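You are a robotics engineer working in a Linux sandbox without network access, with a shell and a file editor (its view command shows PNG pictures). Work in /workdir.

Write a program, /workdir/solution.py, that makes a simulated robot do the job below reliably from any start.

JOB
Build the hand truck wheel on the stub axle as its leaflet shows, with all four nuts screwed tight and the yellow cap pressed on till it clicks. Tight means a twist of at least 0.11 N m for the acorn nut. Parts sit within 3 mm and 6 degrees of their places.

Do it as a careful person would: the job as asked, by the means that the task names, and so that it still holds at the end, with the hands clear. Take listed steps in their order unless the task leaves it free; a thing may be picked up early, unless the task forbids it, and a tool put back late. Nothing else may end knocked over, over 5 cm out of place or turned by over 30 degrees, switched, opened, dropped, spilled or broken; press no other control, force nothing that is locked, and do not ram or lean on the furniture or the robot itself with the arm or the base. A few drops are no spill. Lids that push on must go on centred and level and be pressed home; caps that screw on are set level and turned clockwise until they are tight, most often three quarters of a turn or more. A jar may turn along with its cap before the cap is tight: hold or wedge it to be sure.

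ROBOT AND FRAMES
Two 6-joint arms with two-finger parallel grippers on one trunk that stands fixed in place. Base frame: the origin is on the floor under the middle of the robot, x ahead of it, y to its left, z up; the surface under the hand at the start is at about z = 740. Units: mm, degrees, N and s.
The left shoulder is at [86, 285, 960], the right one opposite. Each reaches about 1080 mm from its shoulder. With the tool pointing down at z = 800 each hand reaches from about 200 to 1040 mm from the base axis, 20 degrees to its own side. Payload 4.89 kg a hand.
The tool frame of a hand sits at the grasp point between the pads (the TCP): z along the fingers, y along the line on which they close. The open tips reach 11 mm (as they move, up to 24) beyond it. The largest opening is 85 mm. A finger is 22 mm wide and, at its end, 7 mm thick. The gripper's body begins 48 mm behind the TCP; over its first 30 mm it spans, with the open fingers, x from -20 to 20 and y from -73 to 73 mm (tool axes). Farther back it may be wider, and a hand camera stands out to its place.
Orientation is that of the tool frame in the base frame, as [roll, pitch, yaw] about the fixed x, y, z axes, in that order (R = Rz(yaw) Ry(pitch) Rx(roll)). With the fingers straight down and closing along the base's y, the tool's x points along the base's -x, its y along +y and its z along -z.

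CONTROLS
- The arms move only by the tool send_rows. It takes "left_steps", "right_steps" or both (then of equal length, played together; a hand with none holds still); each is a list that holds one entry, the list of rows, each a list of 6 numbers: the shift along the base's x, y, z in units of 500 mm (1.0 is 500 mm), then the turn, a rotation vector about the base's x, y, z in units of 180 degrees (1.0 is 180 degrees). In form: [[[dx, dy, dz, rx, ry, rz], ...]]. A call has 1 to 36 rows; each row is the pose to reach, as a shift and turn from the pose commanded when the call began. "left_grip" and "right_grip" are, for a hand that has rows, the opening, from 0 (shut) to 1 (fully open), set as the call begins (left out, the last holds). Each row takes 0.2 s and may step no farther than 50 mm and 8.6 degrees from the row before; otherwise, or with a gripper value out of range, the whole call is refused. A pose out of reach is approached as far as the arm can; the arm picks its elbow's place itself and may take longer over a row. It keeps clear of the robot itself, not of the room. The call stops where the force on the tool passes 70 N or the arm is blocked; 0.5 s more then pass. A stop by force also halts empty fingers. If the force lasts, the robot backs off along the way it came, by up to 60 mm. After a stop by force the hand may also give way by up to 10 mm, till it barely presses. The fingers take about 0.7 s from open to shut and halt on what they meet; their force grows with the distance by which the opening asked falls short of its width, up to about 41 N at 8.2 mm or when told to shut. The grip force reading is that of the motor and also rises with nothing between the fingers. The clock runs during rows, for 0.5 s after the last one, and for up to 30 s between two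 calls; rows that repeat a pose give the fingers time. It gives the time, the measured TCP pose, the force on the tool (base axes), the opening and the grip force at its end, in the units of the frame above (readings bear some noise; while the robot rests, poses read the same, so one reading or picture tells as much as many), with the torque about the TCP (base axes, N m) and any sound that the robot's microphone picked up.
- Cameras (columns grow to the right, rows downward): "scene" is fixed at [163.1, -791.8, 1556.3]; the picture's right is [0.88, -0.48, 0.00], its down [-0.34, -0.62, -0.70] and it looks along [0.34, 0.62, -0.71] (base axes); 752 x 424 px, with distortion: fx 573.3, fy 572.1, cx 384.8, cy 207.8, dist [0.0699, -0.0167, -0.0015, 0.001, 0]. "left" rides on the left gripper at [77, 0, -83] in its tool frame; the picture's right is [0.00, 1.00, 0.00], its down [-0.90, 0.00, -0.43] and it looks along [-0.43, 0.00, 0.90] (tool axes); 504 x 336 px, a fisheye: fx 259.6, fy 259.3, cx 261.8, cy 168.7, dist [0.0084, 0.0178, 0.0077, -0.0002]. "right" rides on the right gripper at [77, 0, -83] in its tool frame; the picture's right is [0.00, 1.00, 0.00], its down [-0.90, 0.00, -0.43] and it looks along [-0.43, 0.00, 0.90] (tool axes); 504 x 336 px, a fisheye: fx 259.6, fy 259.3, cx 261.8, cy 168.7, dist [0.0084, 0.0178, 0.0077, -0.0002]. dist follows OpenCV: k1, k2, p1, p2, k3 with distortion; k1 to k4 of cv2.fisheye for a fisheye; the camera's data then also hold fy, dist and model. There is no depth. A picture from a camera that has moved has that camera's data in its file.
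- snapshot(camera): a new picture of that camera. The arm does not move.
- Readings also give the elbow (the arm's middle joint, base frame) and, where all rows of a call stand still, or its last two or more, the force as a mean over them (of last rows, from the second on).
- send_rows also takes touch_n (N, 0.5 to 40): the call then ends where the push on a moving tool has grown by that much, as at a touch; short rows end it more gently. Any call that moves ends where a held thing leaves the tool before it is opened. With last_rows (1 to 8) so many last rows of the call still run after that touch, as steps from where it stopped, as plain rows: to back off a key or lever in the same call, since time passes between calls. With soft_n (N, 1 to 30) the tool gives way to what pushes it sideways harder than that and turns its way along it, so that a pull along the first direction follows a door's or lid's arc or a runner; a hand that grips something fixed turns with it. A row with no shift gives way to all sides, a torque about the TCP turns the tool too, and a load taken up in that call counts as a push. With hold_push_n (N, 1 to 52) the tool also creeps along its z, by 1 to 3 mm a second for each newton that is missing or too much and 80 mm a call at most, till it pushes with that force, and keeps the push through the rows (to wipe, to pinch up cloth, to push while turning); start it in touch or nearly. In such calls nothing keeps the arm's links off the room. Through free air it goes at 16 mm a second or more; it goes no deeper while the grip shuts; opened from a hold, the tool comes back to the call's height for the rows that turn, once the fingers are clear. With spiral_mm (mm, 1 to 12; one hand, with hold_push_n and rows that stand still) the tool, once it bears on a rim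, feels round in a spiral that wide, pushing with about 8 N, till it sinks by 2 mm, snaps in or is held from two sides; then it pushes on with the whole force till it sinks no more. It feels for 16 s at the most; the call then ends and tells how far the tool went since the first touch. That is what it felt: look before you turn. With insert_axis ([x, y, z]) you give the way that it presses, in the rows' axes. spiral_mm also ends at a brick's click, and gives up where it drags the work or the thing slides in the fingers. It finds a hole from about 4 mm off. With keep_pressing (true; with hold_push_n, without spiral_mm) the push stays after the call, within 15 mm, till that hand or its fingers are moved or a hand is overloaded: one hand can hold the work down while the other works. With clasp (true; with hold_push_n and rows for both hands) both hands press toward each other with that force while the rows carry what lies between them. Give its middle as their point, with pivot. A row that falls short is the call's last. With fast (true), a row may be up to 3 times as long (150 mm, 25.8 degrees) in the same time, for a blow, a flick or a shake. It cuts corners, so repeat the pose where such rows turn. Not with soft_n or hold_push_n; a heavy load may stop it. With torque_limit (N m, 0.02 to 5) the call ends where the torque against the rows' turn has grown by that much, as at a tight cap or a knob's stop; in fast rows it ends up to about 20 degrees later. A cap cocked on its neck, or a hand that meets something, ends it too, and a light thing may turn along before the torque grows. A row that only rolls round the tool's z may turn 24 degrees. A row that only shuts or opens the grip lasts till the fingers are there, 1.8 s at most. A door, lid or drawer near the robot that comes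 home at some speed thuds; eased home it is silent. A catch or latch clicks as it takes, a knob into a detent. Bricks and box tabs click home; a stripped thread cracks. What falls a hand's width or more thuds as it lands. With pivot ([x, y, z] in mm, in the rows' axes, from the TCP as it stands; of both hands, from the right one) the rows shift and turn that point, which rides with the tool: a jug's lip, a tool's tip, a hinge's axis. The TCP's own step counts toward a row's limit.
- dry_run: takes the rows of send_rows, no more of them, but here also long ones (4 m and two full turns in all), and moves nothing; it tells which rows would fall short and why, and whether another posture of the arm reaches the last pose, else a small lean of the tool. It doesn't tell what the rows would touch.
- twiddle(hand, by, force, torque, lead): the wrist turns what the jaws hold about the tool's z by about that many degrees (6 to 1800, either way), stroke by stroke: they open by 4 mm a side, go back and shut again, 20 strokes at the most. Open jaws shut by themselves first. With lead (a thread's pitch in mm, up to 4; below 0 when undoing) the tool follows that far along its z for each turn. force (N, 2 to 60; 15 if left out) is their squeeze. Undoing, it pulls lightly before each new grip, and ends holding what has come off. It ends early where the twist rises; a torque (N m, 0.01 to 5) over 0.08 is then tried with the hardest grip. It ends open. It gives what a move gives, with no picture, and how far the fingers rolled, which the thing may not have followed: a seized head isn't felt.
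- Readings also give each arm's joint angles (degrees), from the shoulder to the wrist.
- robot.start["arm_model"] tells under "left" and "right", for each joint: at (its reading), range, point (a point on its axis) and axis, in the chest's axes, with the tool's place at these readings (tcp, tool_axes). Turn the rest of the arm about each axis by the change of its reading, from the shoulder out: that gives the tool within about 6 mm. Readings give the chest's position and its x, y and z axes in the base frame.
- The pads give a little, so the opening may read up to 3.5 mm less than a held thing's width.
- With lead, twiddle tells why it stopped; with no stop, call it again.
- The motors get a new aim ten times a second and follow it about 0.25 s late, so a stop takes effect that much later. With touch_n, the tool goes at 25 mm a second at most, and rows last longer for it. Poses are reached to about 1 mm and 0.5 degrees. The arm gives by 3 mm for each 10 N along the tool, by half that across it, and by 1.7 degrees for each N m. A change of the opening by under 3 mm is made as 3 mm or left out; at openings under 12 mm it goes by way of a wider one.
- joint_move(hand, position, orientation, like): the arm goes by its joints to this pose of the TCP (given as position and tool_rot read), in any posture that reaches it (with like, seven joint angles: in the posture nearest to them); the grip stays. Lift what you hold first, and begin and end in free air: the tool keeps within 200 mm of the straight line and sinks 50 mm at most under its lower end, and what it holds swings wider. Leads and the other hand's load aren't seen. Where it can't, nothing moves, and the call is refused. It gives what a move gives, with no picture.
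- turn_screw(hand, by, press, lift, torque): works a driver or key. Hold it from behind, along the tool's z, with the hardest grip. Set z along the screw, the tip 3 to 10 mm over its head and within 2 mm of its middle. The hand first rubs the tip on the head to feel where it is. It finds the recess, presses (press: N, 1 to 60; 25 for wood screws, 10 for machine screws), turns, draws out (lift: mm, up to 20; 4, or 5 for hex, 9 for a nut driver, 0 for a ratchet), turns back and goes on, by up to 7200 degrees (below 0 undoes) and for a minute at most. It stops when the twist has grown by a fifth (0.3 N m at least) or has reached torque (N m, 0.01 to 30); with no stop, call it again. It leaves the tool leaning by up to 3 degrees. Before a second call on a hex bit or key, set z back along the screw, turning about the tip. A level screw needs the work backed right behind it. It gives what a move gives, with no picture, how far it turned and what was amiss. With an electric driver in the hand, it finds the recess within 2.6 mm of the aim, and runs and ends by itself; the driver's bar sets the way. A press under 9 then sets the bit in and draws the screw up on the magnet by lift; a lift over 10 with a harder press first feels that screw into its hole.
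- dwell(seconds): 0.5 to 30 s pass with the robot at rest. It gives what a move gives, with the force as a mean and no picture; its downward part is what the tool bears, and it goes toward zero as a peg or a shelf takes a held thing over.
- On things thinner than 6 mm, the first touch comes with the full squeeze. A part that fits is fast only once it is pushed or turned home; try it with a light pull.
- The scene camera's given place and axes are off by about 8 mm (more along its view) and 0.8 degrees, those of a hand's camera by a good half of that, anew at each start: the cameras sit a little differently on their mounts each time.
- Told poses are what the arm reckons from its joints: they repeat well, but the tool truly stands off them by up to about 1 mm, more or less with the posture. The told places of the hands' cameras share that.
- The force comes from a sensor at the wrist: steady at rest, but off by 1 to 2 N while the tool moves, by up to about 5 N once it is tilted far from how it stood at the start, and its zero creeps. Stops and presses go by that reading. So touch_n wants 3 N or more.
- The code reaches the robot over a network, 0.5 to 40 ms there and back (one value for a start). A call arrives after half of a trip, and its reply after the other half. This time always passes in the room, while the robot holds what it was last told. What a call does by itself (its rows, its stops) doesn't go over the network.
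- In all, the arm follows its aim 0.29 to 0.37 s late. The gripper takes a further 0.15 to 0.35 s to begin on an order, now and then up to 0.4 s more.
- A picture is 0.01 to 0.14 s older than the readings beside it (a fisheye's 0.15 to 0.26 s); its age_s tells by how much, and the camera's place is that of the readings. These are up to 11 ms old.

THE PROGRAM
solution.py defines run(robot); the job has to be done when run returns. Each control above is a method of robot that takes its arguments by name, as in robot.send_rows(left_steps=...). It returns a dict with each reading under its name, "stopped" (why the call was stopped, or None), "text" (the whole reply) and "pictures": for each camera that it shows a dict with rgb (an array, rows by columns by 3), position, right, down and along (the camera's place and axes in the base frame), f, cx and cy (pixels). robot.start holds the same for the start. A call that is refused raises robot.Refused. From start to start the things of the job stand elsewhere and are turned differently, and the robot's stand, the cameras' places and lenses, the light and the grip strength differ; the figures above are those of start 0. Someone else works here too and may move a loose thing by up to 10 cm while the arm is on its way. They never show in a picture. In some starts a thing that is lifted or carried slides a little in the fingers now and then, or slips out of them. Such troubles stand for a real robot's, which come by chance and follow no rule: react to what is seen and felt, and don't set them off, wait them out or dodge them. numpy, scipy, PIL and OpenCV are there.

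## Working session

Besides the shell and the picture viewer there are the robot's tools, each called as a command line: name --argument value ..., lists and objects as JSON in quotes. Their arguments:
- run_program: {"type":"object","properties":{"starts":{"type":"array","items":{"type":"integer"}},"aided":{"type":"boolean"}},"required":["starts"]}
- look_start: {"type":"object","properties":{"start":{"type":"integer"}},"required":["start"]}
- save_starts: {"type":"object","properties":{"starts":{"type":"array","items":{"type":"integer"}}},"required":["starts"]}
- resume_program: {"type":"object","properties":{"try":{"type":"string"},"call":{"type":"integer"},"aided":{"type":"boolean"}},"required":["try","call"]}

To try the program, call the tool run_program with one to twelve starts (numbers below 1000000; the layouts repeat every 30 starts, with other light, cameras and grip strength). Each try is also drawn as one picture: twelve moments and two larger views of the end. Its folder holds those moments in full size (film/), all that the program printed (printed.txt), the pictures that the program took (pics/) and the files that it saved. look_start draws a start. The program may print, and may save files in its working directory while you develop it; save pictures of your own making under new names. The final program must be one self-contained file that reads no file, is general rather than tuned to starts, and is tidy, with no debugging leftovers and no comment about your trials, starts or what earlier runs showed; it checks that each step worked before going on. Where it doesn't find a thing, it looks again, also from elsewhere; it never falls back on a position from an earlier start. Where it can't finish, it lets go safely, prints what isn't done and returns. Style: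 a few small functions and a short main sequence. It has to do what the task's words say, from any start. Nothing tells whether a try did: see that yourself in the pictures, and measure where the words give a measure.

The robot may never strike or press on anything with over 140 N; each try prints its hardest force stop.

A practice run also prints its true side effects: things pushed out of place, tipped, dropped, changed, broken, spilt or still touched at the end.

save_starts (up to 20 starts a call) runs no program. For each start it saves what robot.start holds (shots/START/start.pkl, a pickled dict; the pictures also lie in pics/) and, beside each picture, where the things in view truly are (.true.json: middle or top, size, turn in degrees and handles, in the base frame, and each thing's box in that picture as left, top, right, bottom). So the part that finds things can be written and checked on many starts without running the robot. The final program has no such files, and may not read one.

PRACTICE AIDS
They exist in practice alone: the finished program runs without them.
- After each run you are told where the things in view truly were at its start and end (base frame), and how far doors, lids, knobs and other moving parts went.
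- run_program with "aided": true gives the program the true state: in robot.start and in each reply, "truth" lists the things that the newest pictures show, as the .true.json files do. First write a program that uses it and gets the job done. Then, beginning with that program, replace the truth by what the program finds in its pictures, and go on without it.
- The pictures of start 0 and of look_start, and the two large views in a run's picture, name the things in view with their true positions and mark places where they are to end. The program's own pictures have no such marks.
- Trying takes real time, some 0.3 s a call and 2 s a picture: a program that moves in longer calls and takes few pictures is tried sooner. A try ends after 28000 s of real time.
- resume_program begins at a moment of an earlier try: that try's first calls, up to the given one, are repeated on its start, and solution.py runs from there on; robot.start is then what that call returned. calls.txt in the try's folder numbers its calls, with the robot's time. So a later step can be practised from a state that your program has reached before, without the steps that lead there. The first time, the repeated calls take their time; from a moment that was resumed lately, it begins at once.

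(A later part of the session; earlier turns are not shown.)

```bash
cd /workdir; cat src/a_base.py src/b_shapes.py src/c_view.py
```

```text
"""Builds the hand truck wheel on its stub axle, in the leaflet's order.

Lengths are mm, angles degrees. A pose is a point and a rotation matrix; a part's point is the
middle of its foot and its z is its axis.
"""
from dataclasses import dataclass
from itertools import product

import cv2
import numpy as np
from scipy.spatial.distance import cdist
from scipy.spatial.transform import Rotation

X, Y, Z = np.eye(3)
TABLE = 740.


class Trouble(Exception):
    """A step did not work."""


class Dropped(Trouble):
    """A part left the fingers; the second argument tells which and where."""


def unit(v):
    return v / (np.linalg.norm(v, axis=-1, keepdims=True) + 1e-12)


def turn(axis, degrees=1.):
    return Rotation.from_rotvec(np.multiply(axis, degrees), degrees=True).as_matrix()


def turn_between(start, end):
    return Rotation.from_matrix(end @ start.T).as_rotvec(degrees=True)


def heading(v):
    return np.degrees(np.arctan2(v[1], v[0]))


def tilt(R):
    return np.degrees(np.arccos(np.clip(R[2, 2], -1, 1)))


def down(yaw=0., lean=0.):
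    """Tool pointing down with its camera behind, the tips leaning forward, turned by yaw."""
    return turn(Z, yaw) @ turn(Y, 180 - lean)


def tip_reach(gap):
    return np.interp(gap, [15, 25, 35, 50, 70, 85], [24.1, 23.9, 23.2, 20.8, 16.2, 10.8])


# ---------------------------------------------------------------- the parts' shapes

class Lathe:
    """A body turned from a profile of (radius, height) corners, as a mesh of edges."""

    def __init__(self, profile, sides=36, at=(0, 0, 0), stretch=1.):
        self.profile, self.at = np.array(profile, float), np.array(at, float)
        r, z = self.profile.T[:, :, None]
        angle = np.radians(90 + (np.arange(sides) + .5) * 360 / sides)
        grid = np.stack([r * np.cos(angle), r * np.sin(angle) * stretch, z + 0 * angle], -1) + at
        around, along = np.roll(grid, -1, 1) - grid, np.diff(grid, axis=0)
        faces = unit(np.cross(around[:-1] + around[1:], along))
        ring_faces = np.concatenate([faces[:1], faces, faces[-1:]])
        edges = [(grid, around, ring_faces[:-1], ring_faces[1:]),
                 (grid[:-1], along, np.roll(faces, 1, 1), faces)]
        start, run, left, right = (np.concatenate([a.reshape(-1, 3) for a in both])
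                                   for both in zip(*edges))
        pieces = np.ceil(np.linalg.norm(run, axis=1) / (2 + r.max() / 10)).astype(int)
        edge = np.repeat(np.arange(len(run)), pieces)
        share = np.concatenate([(np.arange(n) + .5) / n for n in pieces if n])
        self.points = start[edge] + share[:, None] * run[edge]
        self.runs, self.faces = run[edge] / pieces[edge, None], np.stack([left[edge], right[edge]])
        self.sharp = (left * right).sum(1)[edge] < .75
        self.section = cv2.fillPoly(np.zeros((440, 440), np.uint8), [np.int32(self.profile * 4)], 1)
        self.section = cv2.erode(self.section, np.ones((3, 3))) * (sides > 4)

    def contour(self, eye):
        """Points and runs of the creases and outlines that face the eye."""
        front = ((eye - self.points) * self.faces).sum(2) > 0
        shown = (front[0] != front[1]) | (front[0] & self.sharp)
        return self.points[shown], self.runs[shown]

    def holds(self, points):
        x, y, z = np.moveaxis(points - self.at, -1, 0) * 4
        return self.section[np.clip(z, -1, 439).astype(int), np.minimum(np.hypot(x, y), 439).astype(int)] > 0


def tube(inner, outer, low, high):
    return Lathe([(inner, low), (outer, low), (outer, high), (inner, high), (inner, low)])


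def arc(r, z, wide, high, degrees):
    return [(r + wide * np.cos(a), z + high * np.sin(a)) for a in np.radians(degrees)]


def contour(bodies, eye):
    """What the eye sees of several bodies' contours, in their own frame."""
    points, runs = map(np.concatenate, zip(*(body.contour(eye) for body in bodies)))
    rays = points + unit(eye - points) * np.geomspace(1.5, 60, 10)[:, None, None]
    seen = ~np.any([body.holds(rays).any(0) for body in bodies], 0)
    return points[seen], runs[seen]


@dataclass(frozen=True)
class Part:
    colour: int
    radius: float
    height: float
    width: float        # of the place where it is gripped
    tips: float         # height of the finger tips over its foot in that grip
    bodies: list
    hole: float = 0.    # radius within which its colour does not show from above
    wall: float = 0.    # distance of the grip from its axis
    studs: bool = False
    two_sided: bool = False

    @property
    def large(self):
        return self.radius > 50


RED, BLUE, YELLOW, DARK, GREY = range(5)
STUDS = [turn(Z, angle) @ X * 38 for angle in (45, 135, 225, 315)]
AXLE_HEIGHT = 98
WHEEL_ROOM = 180        # how far from the axle a loose part has to be for the hand to get at it later
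STAND = [Lathe([(0, 0), (70.7, 0), (70.7, 7.5), (0, 7.5)], 4, stretch=1.4),
         Lathe([(15, 7.5), (15, 13), (7.7, 13)]),
         Lathe([(0, 14), (7.7, 14), (7.7, 95), (6, AXLE_HEIGHT), (0, AXLE_HEIGHT)])]
PARTS = {
    'collar': Part(DARK, 13, 16, 26, 4, [tube(8.4, 12.85, 1.1, 15.2)], two_sided=True),
    'washer': Part(GREY, 16, 3, 32, -1.2, [tube(8.4, 16.1, 2.5, 2.8)], hole=8, two_sided=True),
    'bearing': Part(BLUE, 17.5, 11, 35, 3.5, [
        Lathe([(8.6, 0), (17.3, 0), (17.3, 10), (15.3, 10), (15.3, 9.8), (10.6, 9.8), (10.6, 10),
               (8.6, 10), (8.6, 0)])], hole=8, two_sided=True),
    'hub': Part(RED, 62.5, 53, 41, 36.5, [
        Lathe([(18, 0), (62.5, 0), (62.5, 2), (52.5, 2), (52.5, 33), (50, 35), (20, 35), (20, 46),
               (18, 46), (18, 0)], 48),
        *(Lathe([(0, 35), (4, 35), (4, 52), (0, 52)], 12, at) for at in STUDS)], studs=True),
    'sleeve': Part(YELLOW, 11.5, 24, 23, 8, [tube(8.5, 11.4, 1.1, 22.9)], two_sided=True),
    'tire': Part(DARK, 100, 52, 47, 32, [
        Lathe([(52.6, 6), (64, 0), (84, 0), (97, 7), (98.5, 13), (98.5, 38), (97, 44), (84, 51),
               (64, 51), (52.6, 45), (52.6, 6)], 48)], hole=50, wall=76, two_sided=True),
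    'rim': Part(RED, 62.5, 12, 48.5, 4, [
        Lathe([(21.5, 0), (50, 0), (62.3, 8), (62.3, 10), (50.2, 10), (50, 2), (24, 2), (24, 11),
               (21.5, 11), (21.5, 0)], 48),
        *(Lathe([(6, 2), (4.7, 2), (4.7, 0)], 12, at) for at in STUDS)], hole=21, studs=True),
    'nut': Part(GREY, 7.5, 23, 13, 6, [
        Lathe([(4.3, 8), (4.3, 0), (8, 0), (8, 1.8), (6, 1.8)], 18),
        Lathe([(0, 1.8), (7.5, 1.8), (7.5, 17.2), (0, 17.2)], 6),
        Lathe(arc(0, 17.3, 5.8, 5.7, range(0, 91, 30)), 12)]),
    'cap': Part(YELLOW, 15, 22, 30, 3, [
        Lathe([(0, 13), (8, 13), (8, 1), (15.1, 1), (15.1, 12.7),
               *arc(0, 13, 14.7, 8, range(15, 91, 15))])]),
}


@dataclass(frozen=True)
class Step:
    """One step of the leaflet; the heights are over the table."""
    kind: str
    seat: float                     # where the part's foot ends
    entry: float = AXLE_HEIGHT      # where it meets what it has to slip over
    ledge: float = 0.               # what the finger tips cannot get below
    stud: int = None


STEPS = [Step('collar', 14, ledge=29), Step('washer', 30), Step('bearing', 33), Step('hub', 33, 44),
         Step('sleeve', 44, ledge=79), Step('bearing', 68, ledge=79), Step('tire', 29, 66, 68),
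         Step('rim', 67, 85), *(Step('nut', 69.5, 85, stud=stud) for stud in (0, 2, 1, 3)),
         Step('washer', 79, ledge=79), Step('cap', 83)]
THREAD, PITCH = 7.5, 1.25       # how far a nut is screwed down, and how far by one turn
TIGHT = .2                      # N m


def twins(kind):
    """The kinds that look like this one from afar, itself included."""
    return [other for other, part in PARTS.items()
            if (part.colour, part.large) == (PARTS[kind].colour, PARTS[kind].large)]


def finger_slices(gap):
    """Corners of cross-sections through one finger, from its tip to the palm, in the tool frame."""
    tip, inner = tip_reach(gap), gap / 2
    slices = [(tip, 11, inner, inner + 7), (tip - 19, 11, inner, inner + 11),
              (tip - 38, 14, inner, inner + 17), (-48, 20, 0, .75 * inner + 41), (-78, 20, 0, 63 + inner / 4)]
    return np.array([[(x, y, z) for x in (-half, half) for y in sides] for z, half, *sides in slices])


# ---------------------------------------------------------------- seeing

class View:
    """A hand camera's picture. The mount is that camera's shift and turn from its told place."""

    def __init__(self, picture, mount, tcp, tool, gap):
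        self.picture, self.mount = picture, mount
        self.rgb = cv2.GaussianBlur(picture['rgb'].astype(np.float32) / 255, (0, 0), .6)
        self.lab = cv2.cvtColor(self.rgb, cv2.COLOR_RGB2Lab)
        self.told = np.column_stack([picture[axis] for axis in ('right', 'down', 'along')])
        self.colours = colour_shares(self.rgb)
        fingers = [finger_slices(gap) * [1, side, 1] @ tool.T + tcp for side in (1, -1)]
        self.clear = self.outside(np.vstack(f[i:i + 2]) for f in fingers for i in range(4))

    def camera(self):
        return self.picture['position'] + self.told @ self.mount[:3], self.told @ turn(self.mount[3:])

    def pixels(self, points):
        eye, axes = self.camera()
        lens, ray = self.picture, (points - eye) @ axes
        off = np.hypot(ray[..., :1], ray[..., 1:2]) + 1e-9
        angle = np.arctan2(off, ray[..., 2:])
        bent = angle * np.polyval([*lens['dist'][::-1], 1], angle ** 2)
        return ray[..., :2] * bent / off * [lens['f'], lens['fy']] + [lens['cx'], lens['cy']]

    def outside(self, solids, margin=0):
        """1 where the picture shows none of the convex solids, each given by its corners."""
        mask = np.ones(self.rgb.shape[:2], np.float32)
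        for corners in solids:
            cv2.fillConvexPoly(mask, cv2.convexHull(np.int32(self.pixels(corners).clip(-999, 1500))), 0)
        return cv2.erode(mask, np.ones((2 * margin + 1,) * 2))

    def edges(self, bodies, foot, R, offsets):
        """For each contour point: its weight, the edge strength at the offsets across it, and how
        far it moves that way as the part shifts and turns and as the camera shifts and turns."""
        eye, axes = self.camera()
        points, runs = contour(bodies, (eye - foot) @ R)
        points = points @ R.T + foot
        at = self.pixels(points)
        slopes = self.pixels(points[:, None] + np.eye(3)) - at[:, None]
        run = np.einsum('ni,nij->nj', runs @ R.T, slopes)
        across = unit(run)[:, ::-1] * [1, -1]
        pull = np.einsum('nij,nj->ni', slopes, across)
        moves = np.hstack([pull, np.radians(np.cross(points - foot, pull)),
                           -pull @ axes, -np.radians(np.cross(points - eye, pull)) @ axes])
        line, half = at[:, None] + offsets[:, None] * across[:, None], max(.6, offsets[-1] / 10) * across[:, None]
        step = sample(self.lab, line + half) - sample(self.lab, line - half)
        weight = np.linalg.norm(run, axis=1) * (sample(self.clear, line[:, [0, -1]]).min(1) > .99)
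        return weight, np.linalg.norm(step, axis=2) ** .5, moves


def colour_shares(rgb):
    """How red, blue, yellow, dark and grey each pixel is, judged against the table's wood."""
    r, g, b = np.moveaxis(rgb, -1, 0)
    wooden = (g > .7 * r) & (g < .95 * r) & (b > .55 * g) & (b < .86 * g) & (g > .2)
    wood = np.median(rgb[wooden], 0) if wooden.any() else np.array([.63, .54, .38])
    r, g, b = np.moveaxis(np.log((rgb + .02) / (wood + .02)), -1, 0)

    def ramp(value, low, high):
        return np.clip((value - low) / (high - low), 0, 1)

    red, blue = ramp(r - g, .35, .6), ramp(b - r, .6, .9)
    yellow = ramp(g - b, .17, .45) * (1 - red)
    dark = ramp(-g, .55, .9) * (1 - red) * (1 - blue) * (1 - yellow)
    grey = ramp(b - r, .12, .36) * (1 - blue) * (1 - ramp(-g, .7, 1.1))
    return np.dstack([red, blue, yellow, dark, grey]).astype(np.float32)


def sample(image, pixels):
    return cv2.remap(image, pixels.astype(np.float32), None, cv2.INTER_LINEAR)


def errors(shift, spin=(0, 0, 0), axes=np.eye(3)):
    """Rows of freedom for fit: likely shifts along and turns about the axes."""
    return np.kron(np.eye(2), axes.T) * np.array([*shift, *spin])[:, None]


def fit(views, bodies, foot, R, freedom, spans=(10, 6, 3, 2)):
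    """Moves the bodies until their contours lie on the views' edges, searching spans pixels wide.

    Each row of freedom is one likely error: a shift and turn of the part, then of the camera's
    mount. Returns the pose, the contours' length in view and their mean edge strength."""
    freedom = np.array([[*row, *[0] * (12 - len(row))] for row in freedom if np.any(row)])
    moved, random = np.zeros(len(freedom)), np.random.default_rng(0)
    for span in spans:
        offsets = np.linspace(-span, span, 41)
        weight, strength, moves = map(np.concatenate, zip(*(v.edges(bodies, foot, R, offsets) for v in views)))
        moves, share, prior = moves @ freedom.T, weight / (weight.sum() + 1e-9), np.eye(len(moved))
        strength -= strength.mean(1, keepdims=True) * .5

        def score(tries):
            index = np.clip(tries @ moves.T * (20 / span) + 20.5, 0, 40).astype(int)
            return strength[np.arange(len(share)), index] @ share

        best, spread = 0 * moved, np.linalg.inv(moves.T * share @ moves * len(moved) * 6 / span ** 2 + prior)
        for _ in range(4 if span > 3 else 0):
            tries = random.multivariate_normal(best, spread, 300, method='cholesky')
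            elite = tries[np.argsort(score(tries) - .01 * ((moved + tries) ** 2).sum(1))[-25:]]
            best, spread = elite.mean(0), .8 * np.cov(elite.T) + .1 * spread
        for _ in range(12 if span <= 3 else 0):
            pull = np.maximum(strength, 0) ** 3 * np.exp(-(offsets - (moves @ best)[:, None]) ** 2 * 5 / span ** 2) + 1e-9
            trust = weight * pull.sum(1) ** .33 / 20
            best = np.linalg.solve(moves.T * trust @ moves + prior, moves.T @ (trust * (pull @ offsets) / pull.sum(1)) - moved)
        moved, step = moved + best, best @ freedom
        foot, R = foot + step[:3], turn(step[3:6]) @ R
        views[0].mount += step[6:]
    return foot, R, weight.sum(), score(best[None])[0]


class Plan:
    """The views' colour shares laid on a level plane; what the hiding solids cover is left out."""
    CELL = 2.

    def __init__(self, views, middle, reach, hiding=()):
        x, y = (np.arange(-r, r + 1, self.CELL) for r in np.broadcast_to(reach, 2))
        self.points = middle + x[:, None, None] * X + y[:, None] * Y
        total, self.weight = 0, 0
        for view in views:
            pixels, rays = view.pixels(self.points), view.camera()[0] - self.points
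            sharpness = (rays[..., 2] * 300 / (rays ** 2).sum(2)) ** 3
            weight = sample(view.clear * view.outside(hiding, 3), pixels) * sharpness
            total, self.weight = total + sample(view.colours, pixels) * weight[..., None], self.weight + weight
        self.seen = (self.weight > .02).astype(np.float32)
        self.colours = total / (self.weight[..., None] + 1e-9) * self.seen[..., None]

    def spots(self, part):
        """(strength, point) for each patch of the part's colour and size, the strongest first."""
        outer = part.radius * 1.15 + 4
        offsets = np.arange(-int((outer + 8) / self.CELL), int((outer + 8) / self.CELL) + 1) * self.CELL
        distance = np.hypot(offsets, offsets[:, None])
        share = self.colours[..., part.colour]

        def mean(where, values=share):
            kernel = where / where.sum()
            return cv2.filter2D(values, -1, kernel) / np.maximum(cv2.filter2D(self.seen, -1, kernel), .6)

        strength = (mean((distance >= part.hole) & (distance <= part.radius * .93))
                    - 1.5 * mean((distance > outer) & (distance < outer + 8)))
        if part.hole:
            strength -= .5 * mean(distance < part.hole * .7, self.colours.sum(2) if part.studs else share)
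        peaks = (strength > .18) & (strength == cv2.dilate(strength, np.uint8(distance < part.radius + 6)))
        return sorted(zip(strength[peaks], self.points[peaks]), key=lambda spot: -spot[0])

    def largest(self, mask, closing):
        """The points of the mask's largest patch, with gaps up to closing mm filled."""
        kernel = np.ones((int(closing / self.CELL) | 1,) * 2)
        count, labels, stats, _ = cv2.connectedComponentsWithStats(cv2.morphologyEx(np.uint8(mask), cv2.MORPH_CLOSE, kernel))
        return self.points[labels == 1 + stats[1:, cv2.CC_STAT_AREA].argmax()] if count > 1 else np.zeros((0, 3))


def rests(part):
    """The ways that a part may lie, as (orientation, how much its tilt is in doubt)."""
    spins = (0, 30, 60) if part.studs else (0, 30) if part is PARTS['nut'] else (0,)
    tilts = [0, 90] if part.two_sided else [0, 90, 180]
    if part.radius > 1.3 * part.height:
        tilts += [20, 50]
    for slope in tilts:
        level = slope in (0, 180)
        ways = [0] if level else range(0, 180 if part.two_sided and slope == 90 else 360, 30 if slope == 90 else 60)
        for way, spin in product(ways, spins if level or not part.studs else spins[:1]):
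            yield turn(Z, way) @ turn(Y, slope) @ turn(Z, spin), not level


def lowest(part, foot, R):
    """The height of the part's lowest point."""
    return foot[2] + min(R[2, 2], 0) * part.height - np.hypot(*R[:2, 2]) * part.radius


def shows_thread(views, foot, R):
    """Above 0 if a nut's dark thread shows where this pose has it, below 0 if it doesn't."""
    evidence = 0
    for view in views:
        facing = max(unit(foot - view.camera()[0]) @ R[:, 2], 0)
        light = sample(view.lab, view.pixels(foot + np.array([[*arc(0, 0, 1.5, 1.5, range(0, 360, 90)),
            *arc(0, 0, 20, 20, range(0, 360, 30))]]) @ np.array([R[:, 0], R[:, 1]])))[0, :, 0]
        evidence += facing * np.clip(.65 - light[:4].min() / np.median(light[4:]), -.3, .3)
    return evidence


def measure(views, part, middle):
    """The best pose of the part near middle: (merit, mean edge strength, foot, R)."""
    spans = (16, 9, 5, 3, 2) if part.large else (9, 5, 3, 2)
    results = []
    for R, tilted in rests(part):
        freedom = [*errors((4, 4, 3)), [0, 0, 0, *(R[:, 2] * 10)]]
        if tilted:
            freedom += [[0, 0, 0, *(Z * 12)], [0, 0, 0, *(unit(np.cross(Z, R[:, 2])) * (3 if tilt(R) > 89 else 10))]]
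        foot, R, length, mean = fit(views, part.bodies, middle - R[:, 2] * part.height / 2, R, freedom, spans)
        merit = mean * length ** .4 * (.92 if tilted else 1)
        if part is PARTS['nut']:
            merit *= 1 + shows_thread(views, foot, R)
        if lowest(part, foot, R) > TABLE - 6:
            results.append((merit, mean, foot, R))
    return max(results, key=lambda result: result[0], default=(0, 0, middle, np.eye(3)))


def spots_in_depth(views, part, middle, reach, top):
    """The part's spots at whatever height up to top they show best, the strongest first."""
    found = [spot for z in np.arange(TABLE + min(part.height, 2 * part.radius) / 2, top + part.height / 2 + 1, 6)
             for spot in Plan(views, np.array([*middle[:2], z]), reach + part.radius * 1.2 + 12).spots(part)]
    best = []
    for strength, point in sorted(found, key=lambda spot: -spot[0]):
        if np.hypot(*(point - middle)[:2]) < reach and all(np.linalg.norm(point - p) > part.radius + 8 for _, p in best):
            best.append((strength, point))
    return best



def recognise(views, kind, near):
    """What lies near that point and looks most like this kind or its twin: (kind, foot, R) or None."""
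    results = []
    for twin in twins(kind):
        for _, middle in spots_in_depth(views, PARTS[twin], near, 28, max(near[2], TABLE + 16))[:1]:
            results.append((*measure(views, PARTS[twin], middle), twin))
    _, sharpness, foot, R, kind = max(results, key=lambda result: result[0], default=[0] * 5)
    if sharpness < 1.1:
        return None
    if tilt(R) < 7:
        R = turn(Z, heading(R[:, 0]))
    elif abs(tilt(R) - 90) < 10:
        R = turn(unit(np.cross(Z, R[:, 2])), 90 - tilt(R)) @ R
    sink = lowest(PARTS[kind], foot, R) - TABLE
    if abs(sink) < 4:
        spin = errors((2, 2, 0), (0, 0, 3))
        foot, R, *_ = fit(views, PARTS[kind].bodies, foot - sink * Z, R, spin, (5, 3, 2))
    return kind, foot, R
```

```bash
cd /workdir; cat src/d_table.py src/e_arm.py
```

```text
# ---------------------------------------------------------------- what stands on the table

def apart(a, b):
    return np.hypot(*np.subtract(a[:2], b[:2]))


@dataclass(eq=False)
class Thing:
    kind: str
    at: np.ndarray
    strength: float = 1.    # how clearly it showed
    pose: tuple = None      # known after a close look

    def overlaps(self, other):
        part, distance = PARTS[self.kind], apart(self.at, other.at)
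        return abs(distance - part.wall) < part.radius - part.wall + PARTS[other.kind].radius * .6


def posts_of(kind, at, top):
    """A part as upright posts (x, y, radius, top)."""
    part, (x, y, _) = PARTS[kind], at
    if part.wall:
        return [(x + dx, y + dy, 27, top) for dx, dy in arc(0, 0, part.wall, part.wall, range(0, 360, 15))]
    return [(x, y, max(part.radius, 12) + 1, top)]


def corners_of(post):
    x, y, radius, top = post
    return np.array([(x + dx, y + dy, z) for dx, dy in arc(0, 0, radius, radius, range(0, 360, 30))
                     for z in np.linspace(TABLE, top, 3)])


class Table:
    """The axle's foot, the wheel built so far, the loose things and the other obstacles."""
    REACH = np.array([370., 540.])

    def __init__(self, axle):
        self.axle, self.wheel, self.wheel_yaw = axle, axle, 0.
        self.things, self.mounted, self.leaflet, self.rests = [], [], [], []

    def stud(self, index):
        return self.wheel + turn(Z, self.wheel_yaw) @ STUDS[index]

    def site(self, step):
        if step.stud is not None:
            return self.stud(step.stud) + step.seat * Z
        return (self.wheel if step.kind in ('tire', 'rim') else self.axle) + step.seat * Z

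    def find_wheel(self, view):
        """Measures by the bare studs how the wheel, which spins freely, stands on the axle."""
        hub = next((step for step in self.mounted if step.kind == 'hub'), None)
        bare = [stud for i, stud in enumerate(PARTS['hub'].bodies[1:]) if all(step.stud != i for step in self.mounted)]
        if hub and bare:
            foot, R, *_ = fit([view], bare, self.site(hub), turn(Z, self.wheel_yaw), errors((.6, .6, 0), (0, 0, 4)))
            self.wheel, self.wheel_yaw = foot - hub.seat * Z, heading(R[:, 0])

    def find_leaflet(self, view):
        plan = Plan([view], self.axle + 300 * X, (170, 380))
        paper = plan.largest(plan.colours[..., GREY] > .6, 10)
        if len(paper) < 3000:
            raise Trouble('the leaflet is not in sight')
        ends = [paper[(paper[:, 0] + side * .4 * paper[:, 1]).argmin()] for side in (1, -1)]
        back = np.cross(unit(ends[1] - ends[0]), Z)
        self.leaflet = [(*(foot + back * depth)[:2], 14, TABLE + min(2 * depth + 10, 270))
                        for foot in np.linspace(*ends, 22) for depth in range(12, 190, 22)]

    def fixed_posts(self):
        x, y, _ = self.axle
        posts = [(x, y, 8, TABLE + AXLE_HEIGHT), *self.leaflet]
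        posts += [(x + dx, y + dy, 13, TABLE + 8) for dx in range(-40, 41, 20) for dy in range(-60, 61, 20)]
        for step in self.mounted:
            top = TABLE + step.seat + PARTS[step.kind].height
            if step.kind == 'hub':
                posts += [(x, y, 63, top - 18), (x, y, 24, top - 7), *((*self.stud(i)[:2], 7, top) for i in range(4))]
            elif step.kind != 'rim':
                posts += posts_of(step.kind, self.site(step), top)
        return posts

    def loose_posts(self, sizes=(False, True), without=None):
        return [post for t in self.things if PARTS[t.kind].large in sizes and t is not without
                for post in posts_of(t.kind, t.at, TABLE + (54 if PARTS[t.kind].large else 24))]

    def posts(self, without=None):
        """All obstacles, or all but one thing and what it lies on."""
        posts = self.fixed_posts() + self.loose_posts(without=without) + self.rests
        return np.array([post for post in posts if not (without and apart(post, without.at) < post[2] > 20)])

    def floor(self):
        """The height that clears any loose thing, wherever it may have been put."""
        return TABLE + (68 if self.loose_posts([True]) else 40)

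    def add(self, thing):
        """Lists the thing in place of others of its size that were thought to be there."""
        part = PARTS[thing.kind]
        self.things = [thing] + [other for other in self.things if PARTS[other.kind].large != part.large
                                 or apart(other.at, thing.at) > part.radius * .6 + 10]

    def note(self, views, middle, reach, large):
        """Replaces the large or the small things round middle by those that the views show."""
        middle = np.array([*middle[:2], TABLE + 11])
        hiding = self.fixed_posts() + ([] if large else self.loose_posts([True]))
        plan = Plan(views, middle, reach + (130 if large else 30), [corners_of(post) for post in hiding])

        def covered(point):
            cell = np.round((point - plan.points[0, 0])[:2] / plan.CELL).astype(int)
            return (np.all(abs(point - middle)[:2] < reach) and (large or plan.seen[tuple(cell)])
                    and np.all(abs(point - self.axle)[:2] < self.REACH))

        self.things = [t for t in self.things if PARTS[t.kind].large != large or not covered(t.at)]
        found = [Thing(kind, point, strength) for kind, part in PARTS.items() if part.large == large
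                 for strength, point in plan.spots(part) if covered(point)]
        for thing in sorted(found, key=lambda t: -t.strength):
            if not any(other.overlaps(thing) for other in self.things if PARTS[other.kind].large >= large):
                self.things.append(thing)

    def free_spots(self, part, near):
        """Points of the table with room round the part and off the wheel's place, the nearest first."""
        grid = [self.axle + (dx, dy, 0) for dx in range(-210, 261, 25) for dy in range(-450, 451, 25)]
        posts = self.posts()
        return sorted((spot for spot in grid if apart(spot, self.axle) > WHEEL_ROOM + 10 + part.radius
                       and (np.hypot(*(posts[:, :2] - spot[:2]).T) - posts[:, 2]).min() > part.radius + 30),
                      key=lambda spot: apart(spot, near))


# ---------------------------------------------------------------- the arms

@dataclass
class Hold:
    """A part's width and pose in the hand, and the yaw and lean of the next grip if it is put down."""
    kind: str
    width: float
    foot: np.ndarray
    R: np.ndarray
    next_grip: tuple = (0, 0)

    def tool_pose(self, foot, R):
        tool = R @ self.R.T
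        return foot - tool @ self.foot, tool


def gaps(spheres, posts):
    """How far each sphere (x, y, z, radius) is beside and how far over each post."""
    beside = cdist(spheres[:, :2], posts[:, :2]) - posts[:, 2]
    return beside - spheres[:, 3:], spheres[:, 2:3] - spheres[:, 3:] - posts[:, 3]


class Arm:
    """One arm; at and tool are the pose that it was last told to take."""
    ROLL = 168

    def __init__(self, robot, side):
        self.robot, self.side, self.sign = robot, side, 1 if side == 'right' else -1
        self.base = np.array([60., -420. * self.sign, 960.])
        self.rest = np.array([450., -520. * self.sign, 1100.])
        self.reply, self.mount, self.hold, self.heard = robot.start, np.zeros(6), None, ''
        self.at, self.tool = self.measured()

    def read(self, name):
        return np.array(self.reply[f'{self.side}_{name}'], float)

    def measured(self):
        return self.read('position'), Rotation.from_euler('xyz', self.read('tool_rot'), degrees=True).as_matrix()

    def wrist(self, at, z):
        """The three wrist joints' places, the last one first, for a tool that points along z."""
        last = at - 242 * z
        slant = np.degrees(np.arcsin(min(1, 134 / apart(last, self.base))))
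        side = turn(Z, heading(last - self.base) - self.sign * slant) @ Y
        middle = last - 100 * unit(np.cross(z, side))
        return last, middle, middle - self.sign * 134 * side

    def roll(self, at, tool):
        """The last joint's angle."""
        last, middle, _ = self.wrist(at, tool[:, 2])
        return -heading((middle - last) @ tool)

    def reaches(self, at, tool, rise=80):
        """Whether the arm can take this pose and rise from it."""
        stretch = self.wrist(at, tool[:, 2])[2] - self.base
        return (np.linalg.norm(stretch) > 180 and np.linalg.norm(stretch + rise * Z * (stretch[2] > -40)) < 802
                and abs(self.roll(at, tool)) < self.ROLL and self.sign * at[1] < 320)

    def spheres(self, at, tool, gap, hold=None):
        """The fingers, the palm, the camera, the wrist and what is held as rows of (x, y, z, radius)."""
        slices = finger_slices(gap)
        corners = np.vstack([*slices, *(slices[1:] + slices[:-1]) / 2])
        points = [corners * scale for scale in product((1, 0), (1, -1), (1,))]
        if hold:
            part = PARTS[hold.kind]
            shell = [(x, y, z) for r in (part.radius, part.radius / 2) for z in (0, part.height)
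                     for x, y in arc(0, 0, r, r, range(0, 360, 20))]
            points.append(shell @ hold.R.T + hold.foot)
        local = np.vstack([np.pad(np.vstack(points), [(0, 0), (0, 1)]),
                           (80, 0, -100, 32), *((0, 0, z, 42) for z in (-105, -145, -185))])
        return np.vstack([np.column_stack([local[:, :3] @ tool.T + at, local[:, 3]]),
                          *((*joint, 65) for joint in self.wrist(at, tool[:, 2]))])

    def play(self, poses, step=45., twist=8.3, grip=None, **options):
        """Goes through the poses in rows of at most step and twist; False if it was stopped."""
        rows, (at, tool) = [], (self.at, self.tool)
        for next_at, next_tool in poses:
            spin = turn_between(tool, next_tool)
            count = int(max(np.linalg.norm(next_at - at) / step, np.linalg.norm(spin) / twist) - .001) + 1
            rows += [(at + (next_at - at) * t, turn(spin, t) @ tool) for t in np.arange(1, count + 1) / count]
            at, tool = next_at, next_tool
        if grip is not None:
            options[f'{self.side}_grip'] = grip / 85
        for first in range(0, len(rows), 36):
            batch = rows[first:first + 36]
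            steps = [[*((at - self.at) / 500), *(turn_between(self.tool, tool) / 180)] for at, tool in batch]
            self.reply = self.robot.send_rows(**{f'{self.side}_steps': [steps]}, **options)
            self.heard += str(self.reply.get('heard') or '')
            short = self.reply['stopped'] or 'out of reach' in self.reply['text']
            if 'touch_n' in options and 'changed by' in (self.reply['stopped'] or ''):
                self.at = np.array([*self.at[:2], self.read('position')[2]])
            else:
                self.at, self.tool = self.measured() if short or 'hold_push_n' in options else batch[-1]
            self.check_hold()
            if short:
                return False
        return True

    def check_hold(self):
        if self.hold and ('left the tool' in (self.reply['stopped'] or '')
                          or self.read('finger_gap') < self.hold.width * .7):
            lost, self.hold = Thing(self.hold.kind, self.at + self.tool @ self.hold.foot), None
            raise Dropped(f'the {lost.kind} slipped out of the fingers', lost)

    def move(self, poses, **options):
        """Plays poses in free air."""
        if not self.play(poses, **options):
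            raise Trouble(f'the {self.side} arm did not get through')
        at, tool = self.measured()
        self.at, self.tool = (self.at + at) / 2, turn(turn_between(self.tool, tool), .5) @ self.tool

    def way(self, corner, at, tool, count):
        """Poses by way of a corner to a pose, such that the last joint keeps within its range."""
        stops, poses = np.array([self.at, corner, at]), []
        gone = np.cumsum([0, *np.linalg.norm(np.diff(stops, axis=0), axis=1) + 1e-6])
        rolls = np.linspace(self.roll(self.at, self.tool), self.roll(at, tool), count)
        for t, roll in zip(np.linspace(0, 1, count), rolls):
            point = np.array([np.interp(t * gone[-1], gone, values) for values in stops.T])
            z = unit(self.tool[:, 2] * (1 - t) + tool[:, 2] * t)
            last, middle, _ = self.wrist(point, z)
            x = turn(z, roll) @ unit(middle - last)
            poses.append((point, np.column_stack([x, np.cross(z, x), z])))
        return poses

    def route(self, corner, at, tool, gap, posts, floor, step, twist):
        """That way, raised over the floor and the posts, and what it costs."""
        rough = self.way(corner, at, tool, 9)
        rows = max(max(np.linalg.norm(q - p) / step, np.linalg.norm(turn_between(R, S)) / twist)
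                   for (p, R), (q, S) in zip(rough, rough[1:]))
        way, heights = self.way(corner, at, tool, int(rows * 8.4) + 2), []
        for point, R in way:
            spheres = self.spheres(point, R, gap, self.hold)
            beside, over = gaps(spheres, posts)
            heights.append(point[2] + max((15 - over[beside < 25]).max(initial=0),
                                          floor - (spheres[:, 2] - spheres[:, 3]).min()))
        poses = [(np.array([*point[:2], max(heights[max(i - 1, 0):i + 2])]), R) for i, (point, R) in enumerate(way)]
        length = np.linalg.norm(np.diff([self.at, *(point for point, _ in poses), at], axis=0), axis=1).sum()
        return length + 1000 * sum(not self.reaches(*pose, rise=0) for pose in poses), poses

    def travel(self, at, tool, posts=np.zeros((0, 4)), floor=TABLE, grip=None):
        """Goes up, across and down to a pose, straight or round a corner on the robot's side."""
        pace = dict(step=35, twist=8.3) if self.hold else dict(step=50, twist=20)
        near, far = sorted([self.at, at], key=lambda point: point[0])
        gap = max(self.read('finger_gap'), grip or 0)
        _, poses = min((self.route(corner, at, tool, gap, posts, floor, **pace)
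                        for corner in (near, np.array([near[0], *far[1:]]))), key=lambda route: route[0])
        if grip is not None and poses[0][0][2] > self.at[2] + 5:
            self.move(poses[:1])
        self.move([poses[0], *poses, poses[-1], (at, tool)], grip=grip, fast=not self.hold, **pace)

    def spin(self, degrees, twist=23.5, **options):
        """Rolls the hand; clockwise, seen from behind it, counts as more."""
        angles = np.linspace(0, degrees, int(abs(degrees) / twist) + 2)[1:]
        return self.play([(self.at, self.tool @ turn(Z, angle)) for angle in angles], twist=24, **options)

    def grip(self, opening):
        self.play([(self.at, self.tool)], grip=opening)
        return self.read('finger_gap')

    def lower(self, depth, touch, careful=()):
        """Goes down until a touch, gently near the careful depths and the end; returns how far it got."""
        start, levels = self.at, [0.]
        while levels[-1] < depth:
            gently = any(abs(levels[-1] + 3 - level) < 6 for level in (*careful, depth))
            levels.append(min(levels[-1] + (2 if gently else 5), depth))
        self.play([(start - level * Z, self.tool) for level in levels[1:] or levels], touch_n=touch)
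        return start[2] - self.read('position')[2]

    def look(self):
        picture = self.robot.snapshot(camera=self.side)['pictures'][self.side]
        return View(picture, self.mount, *self.measured(), self.read('finger_gap'))
```

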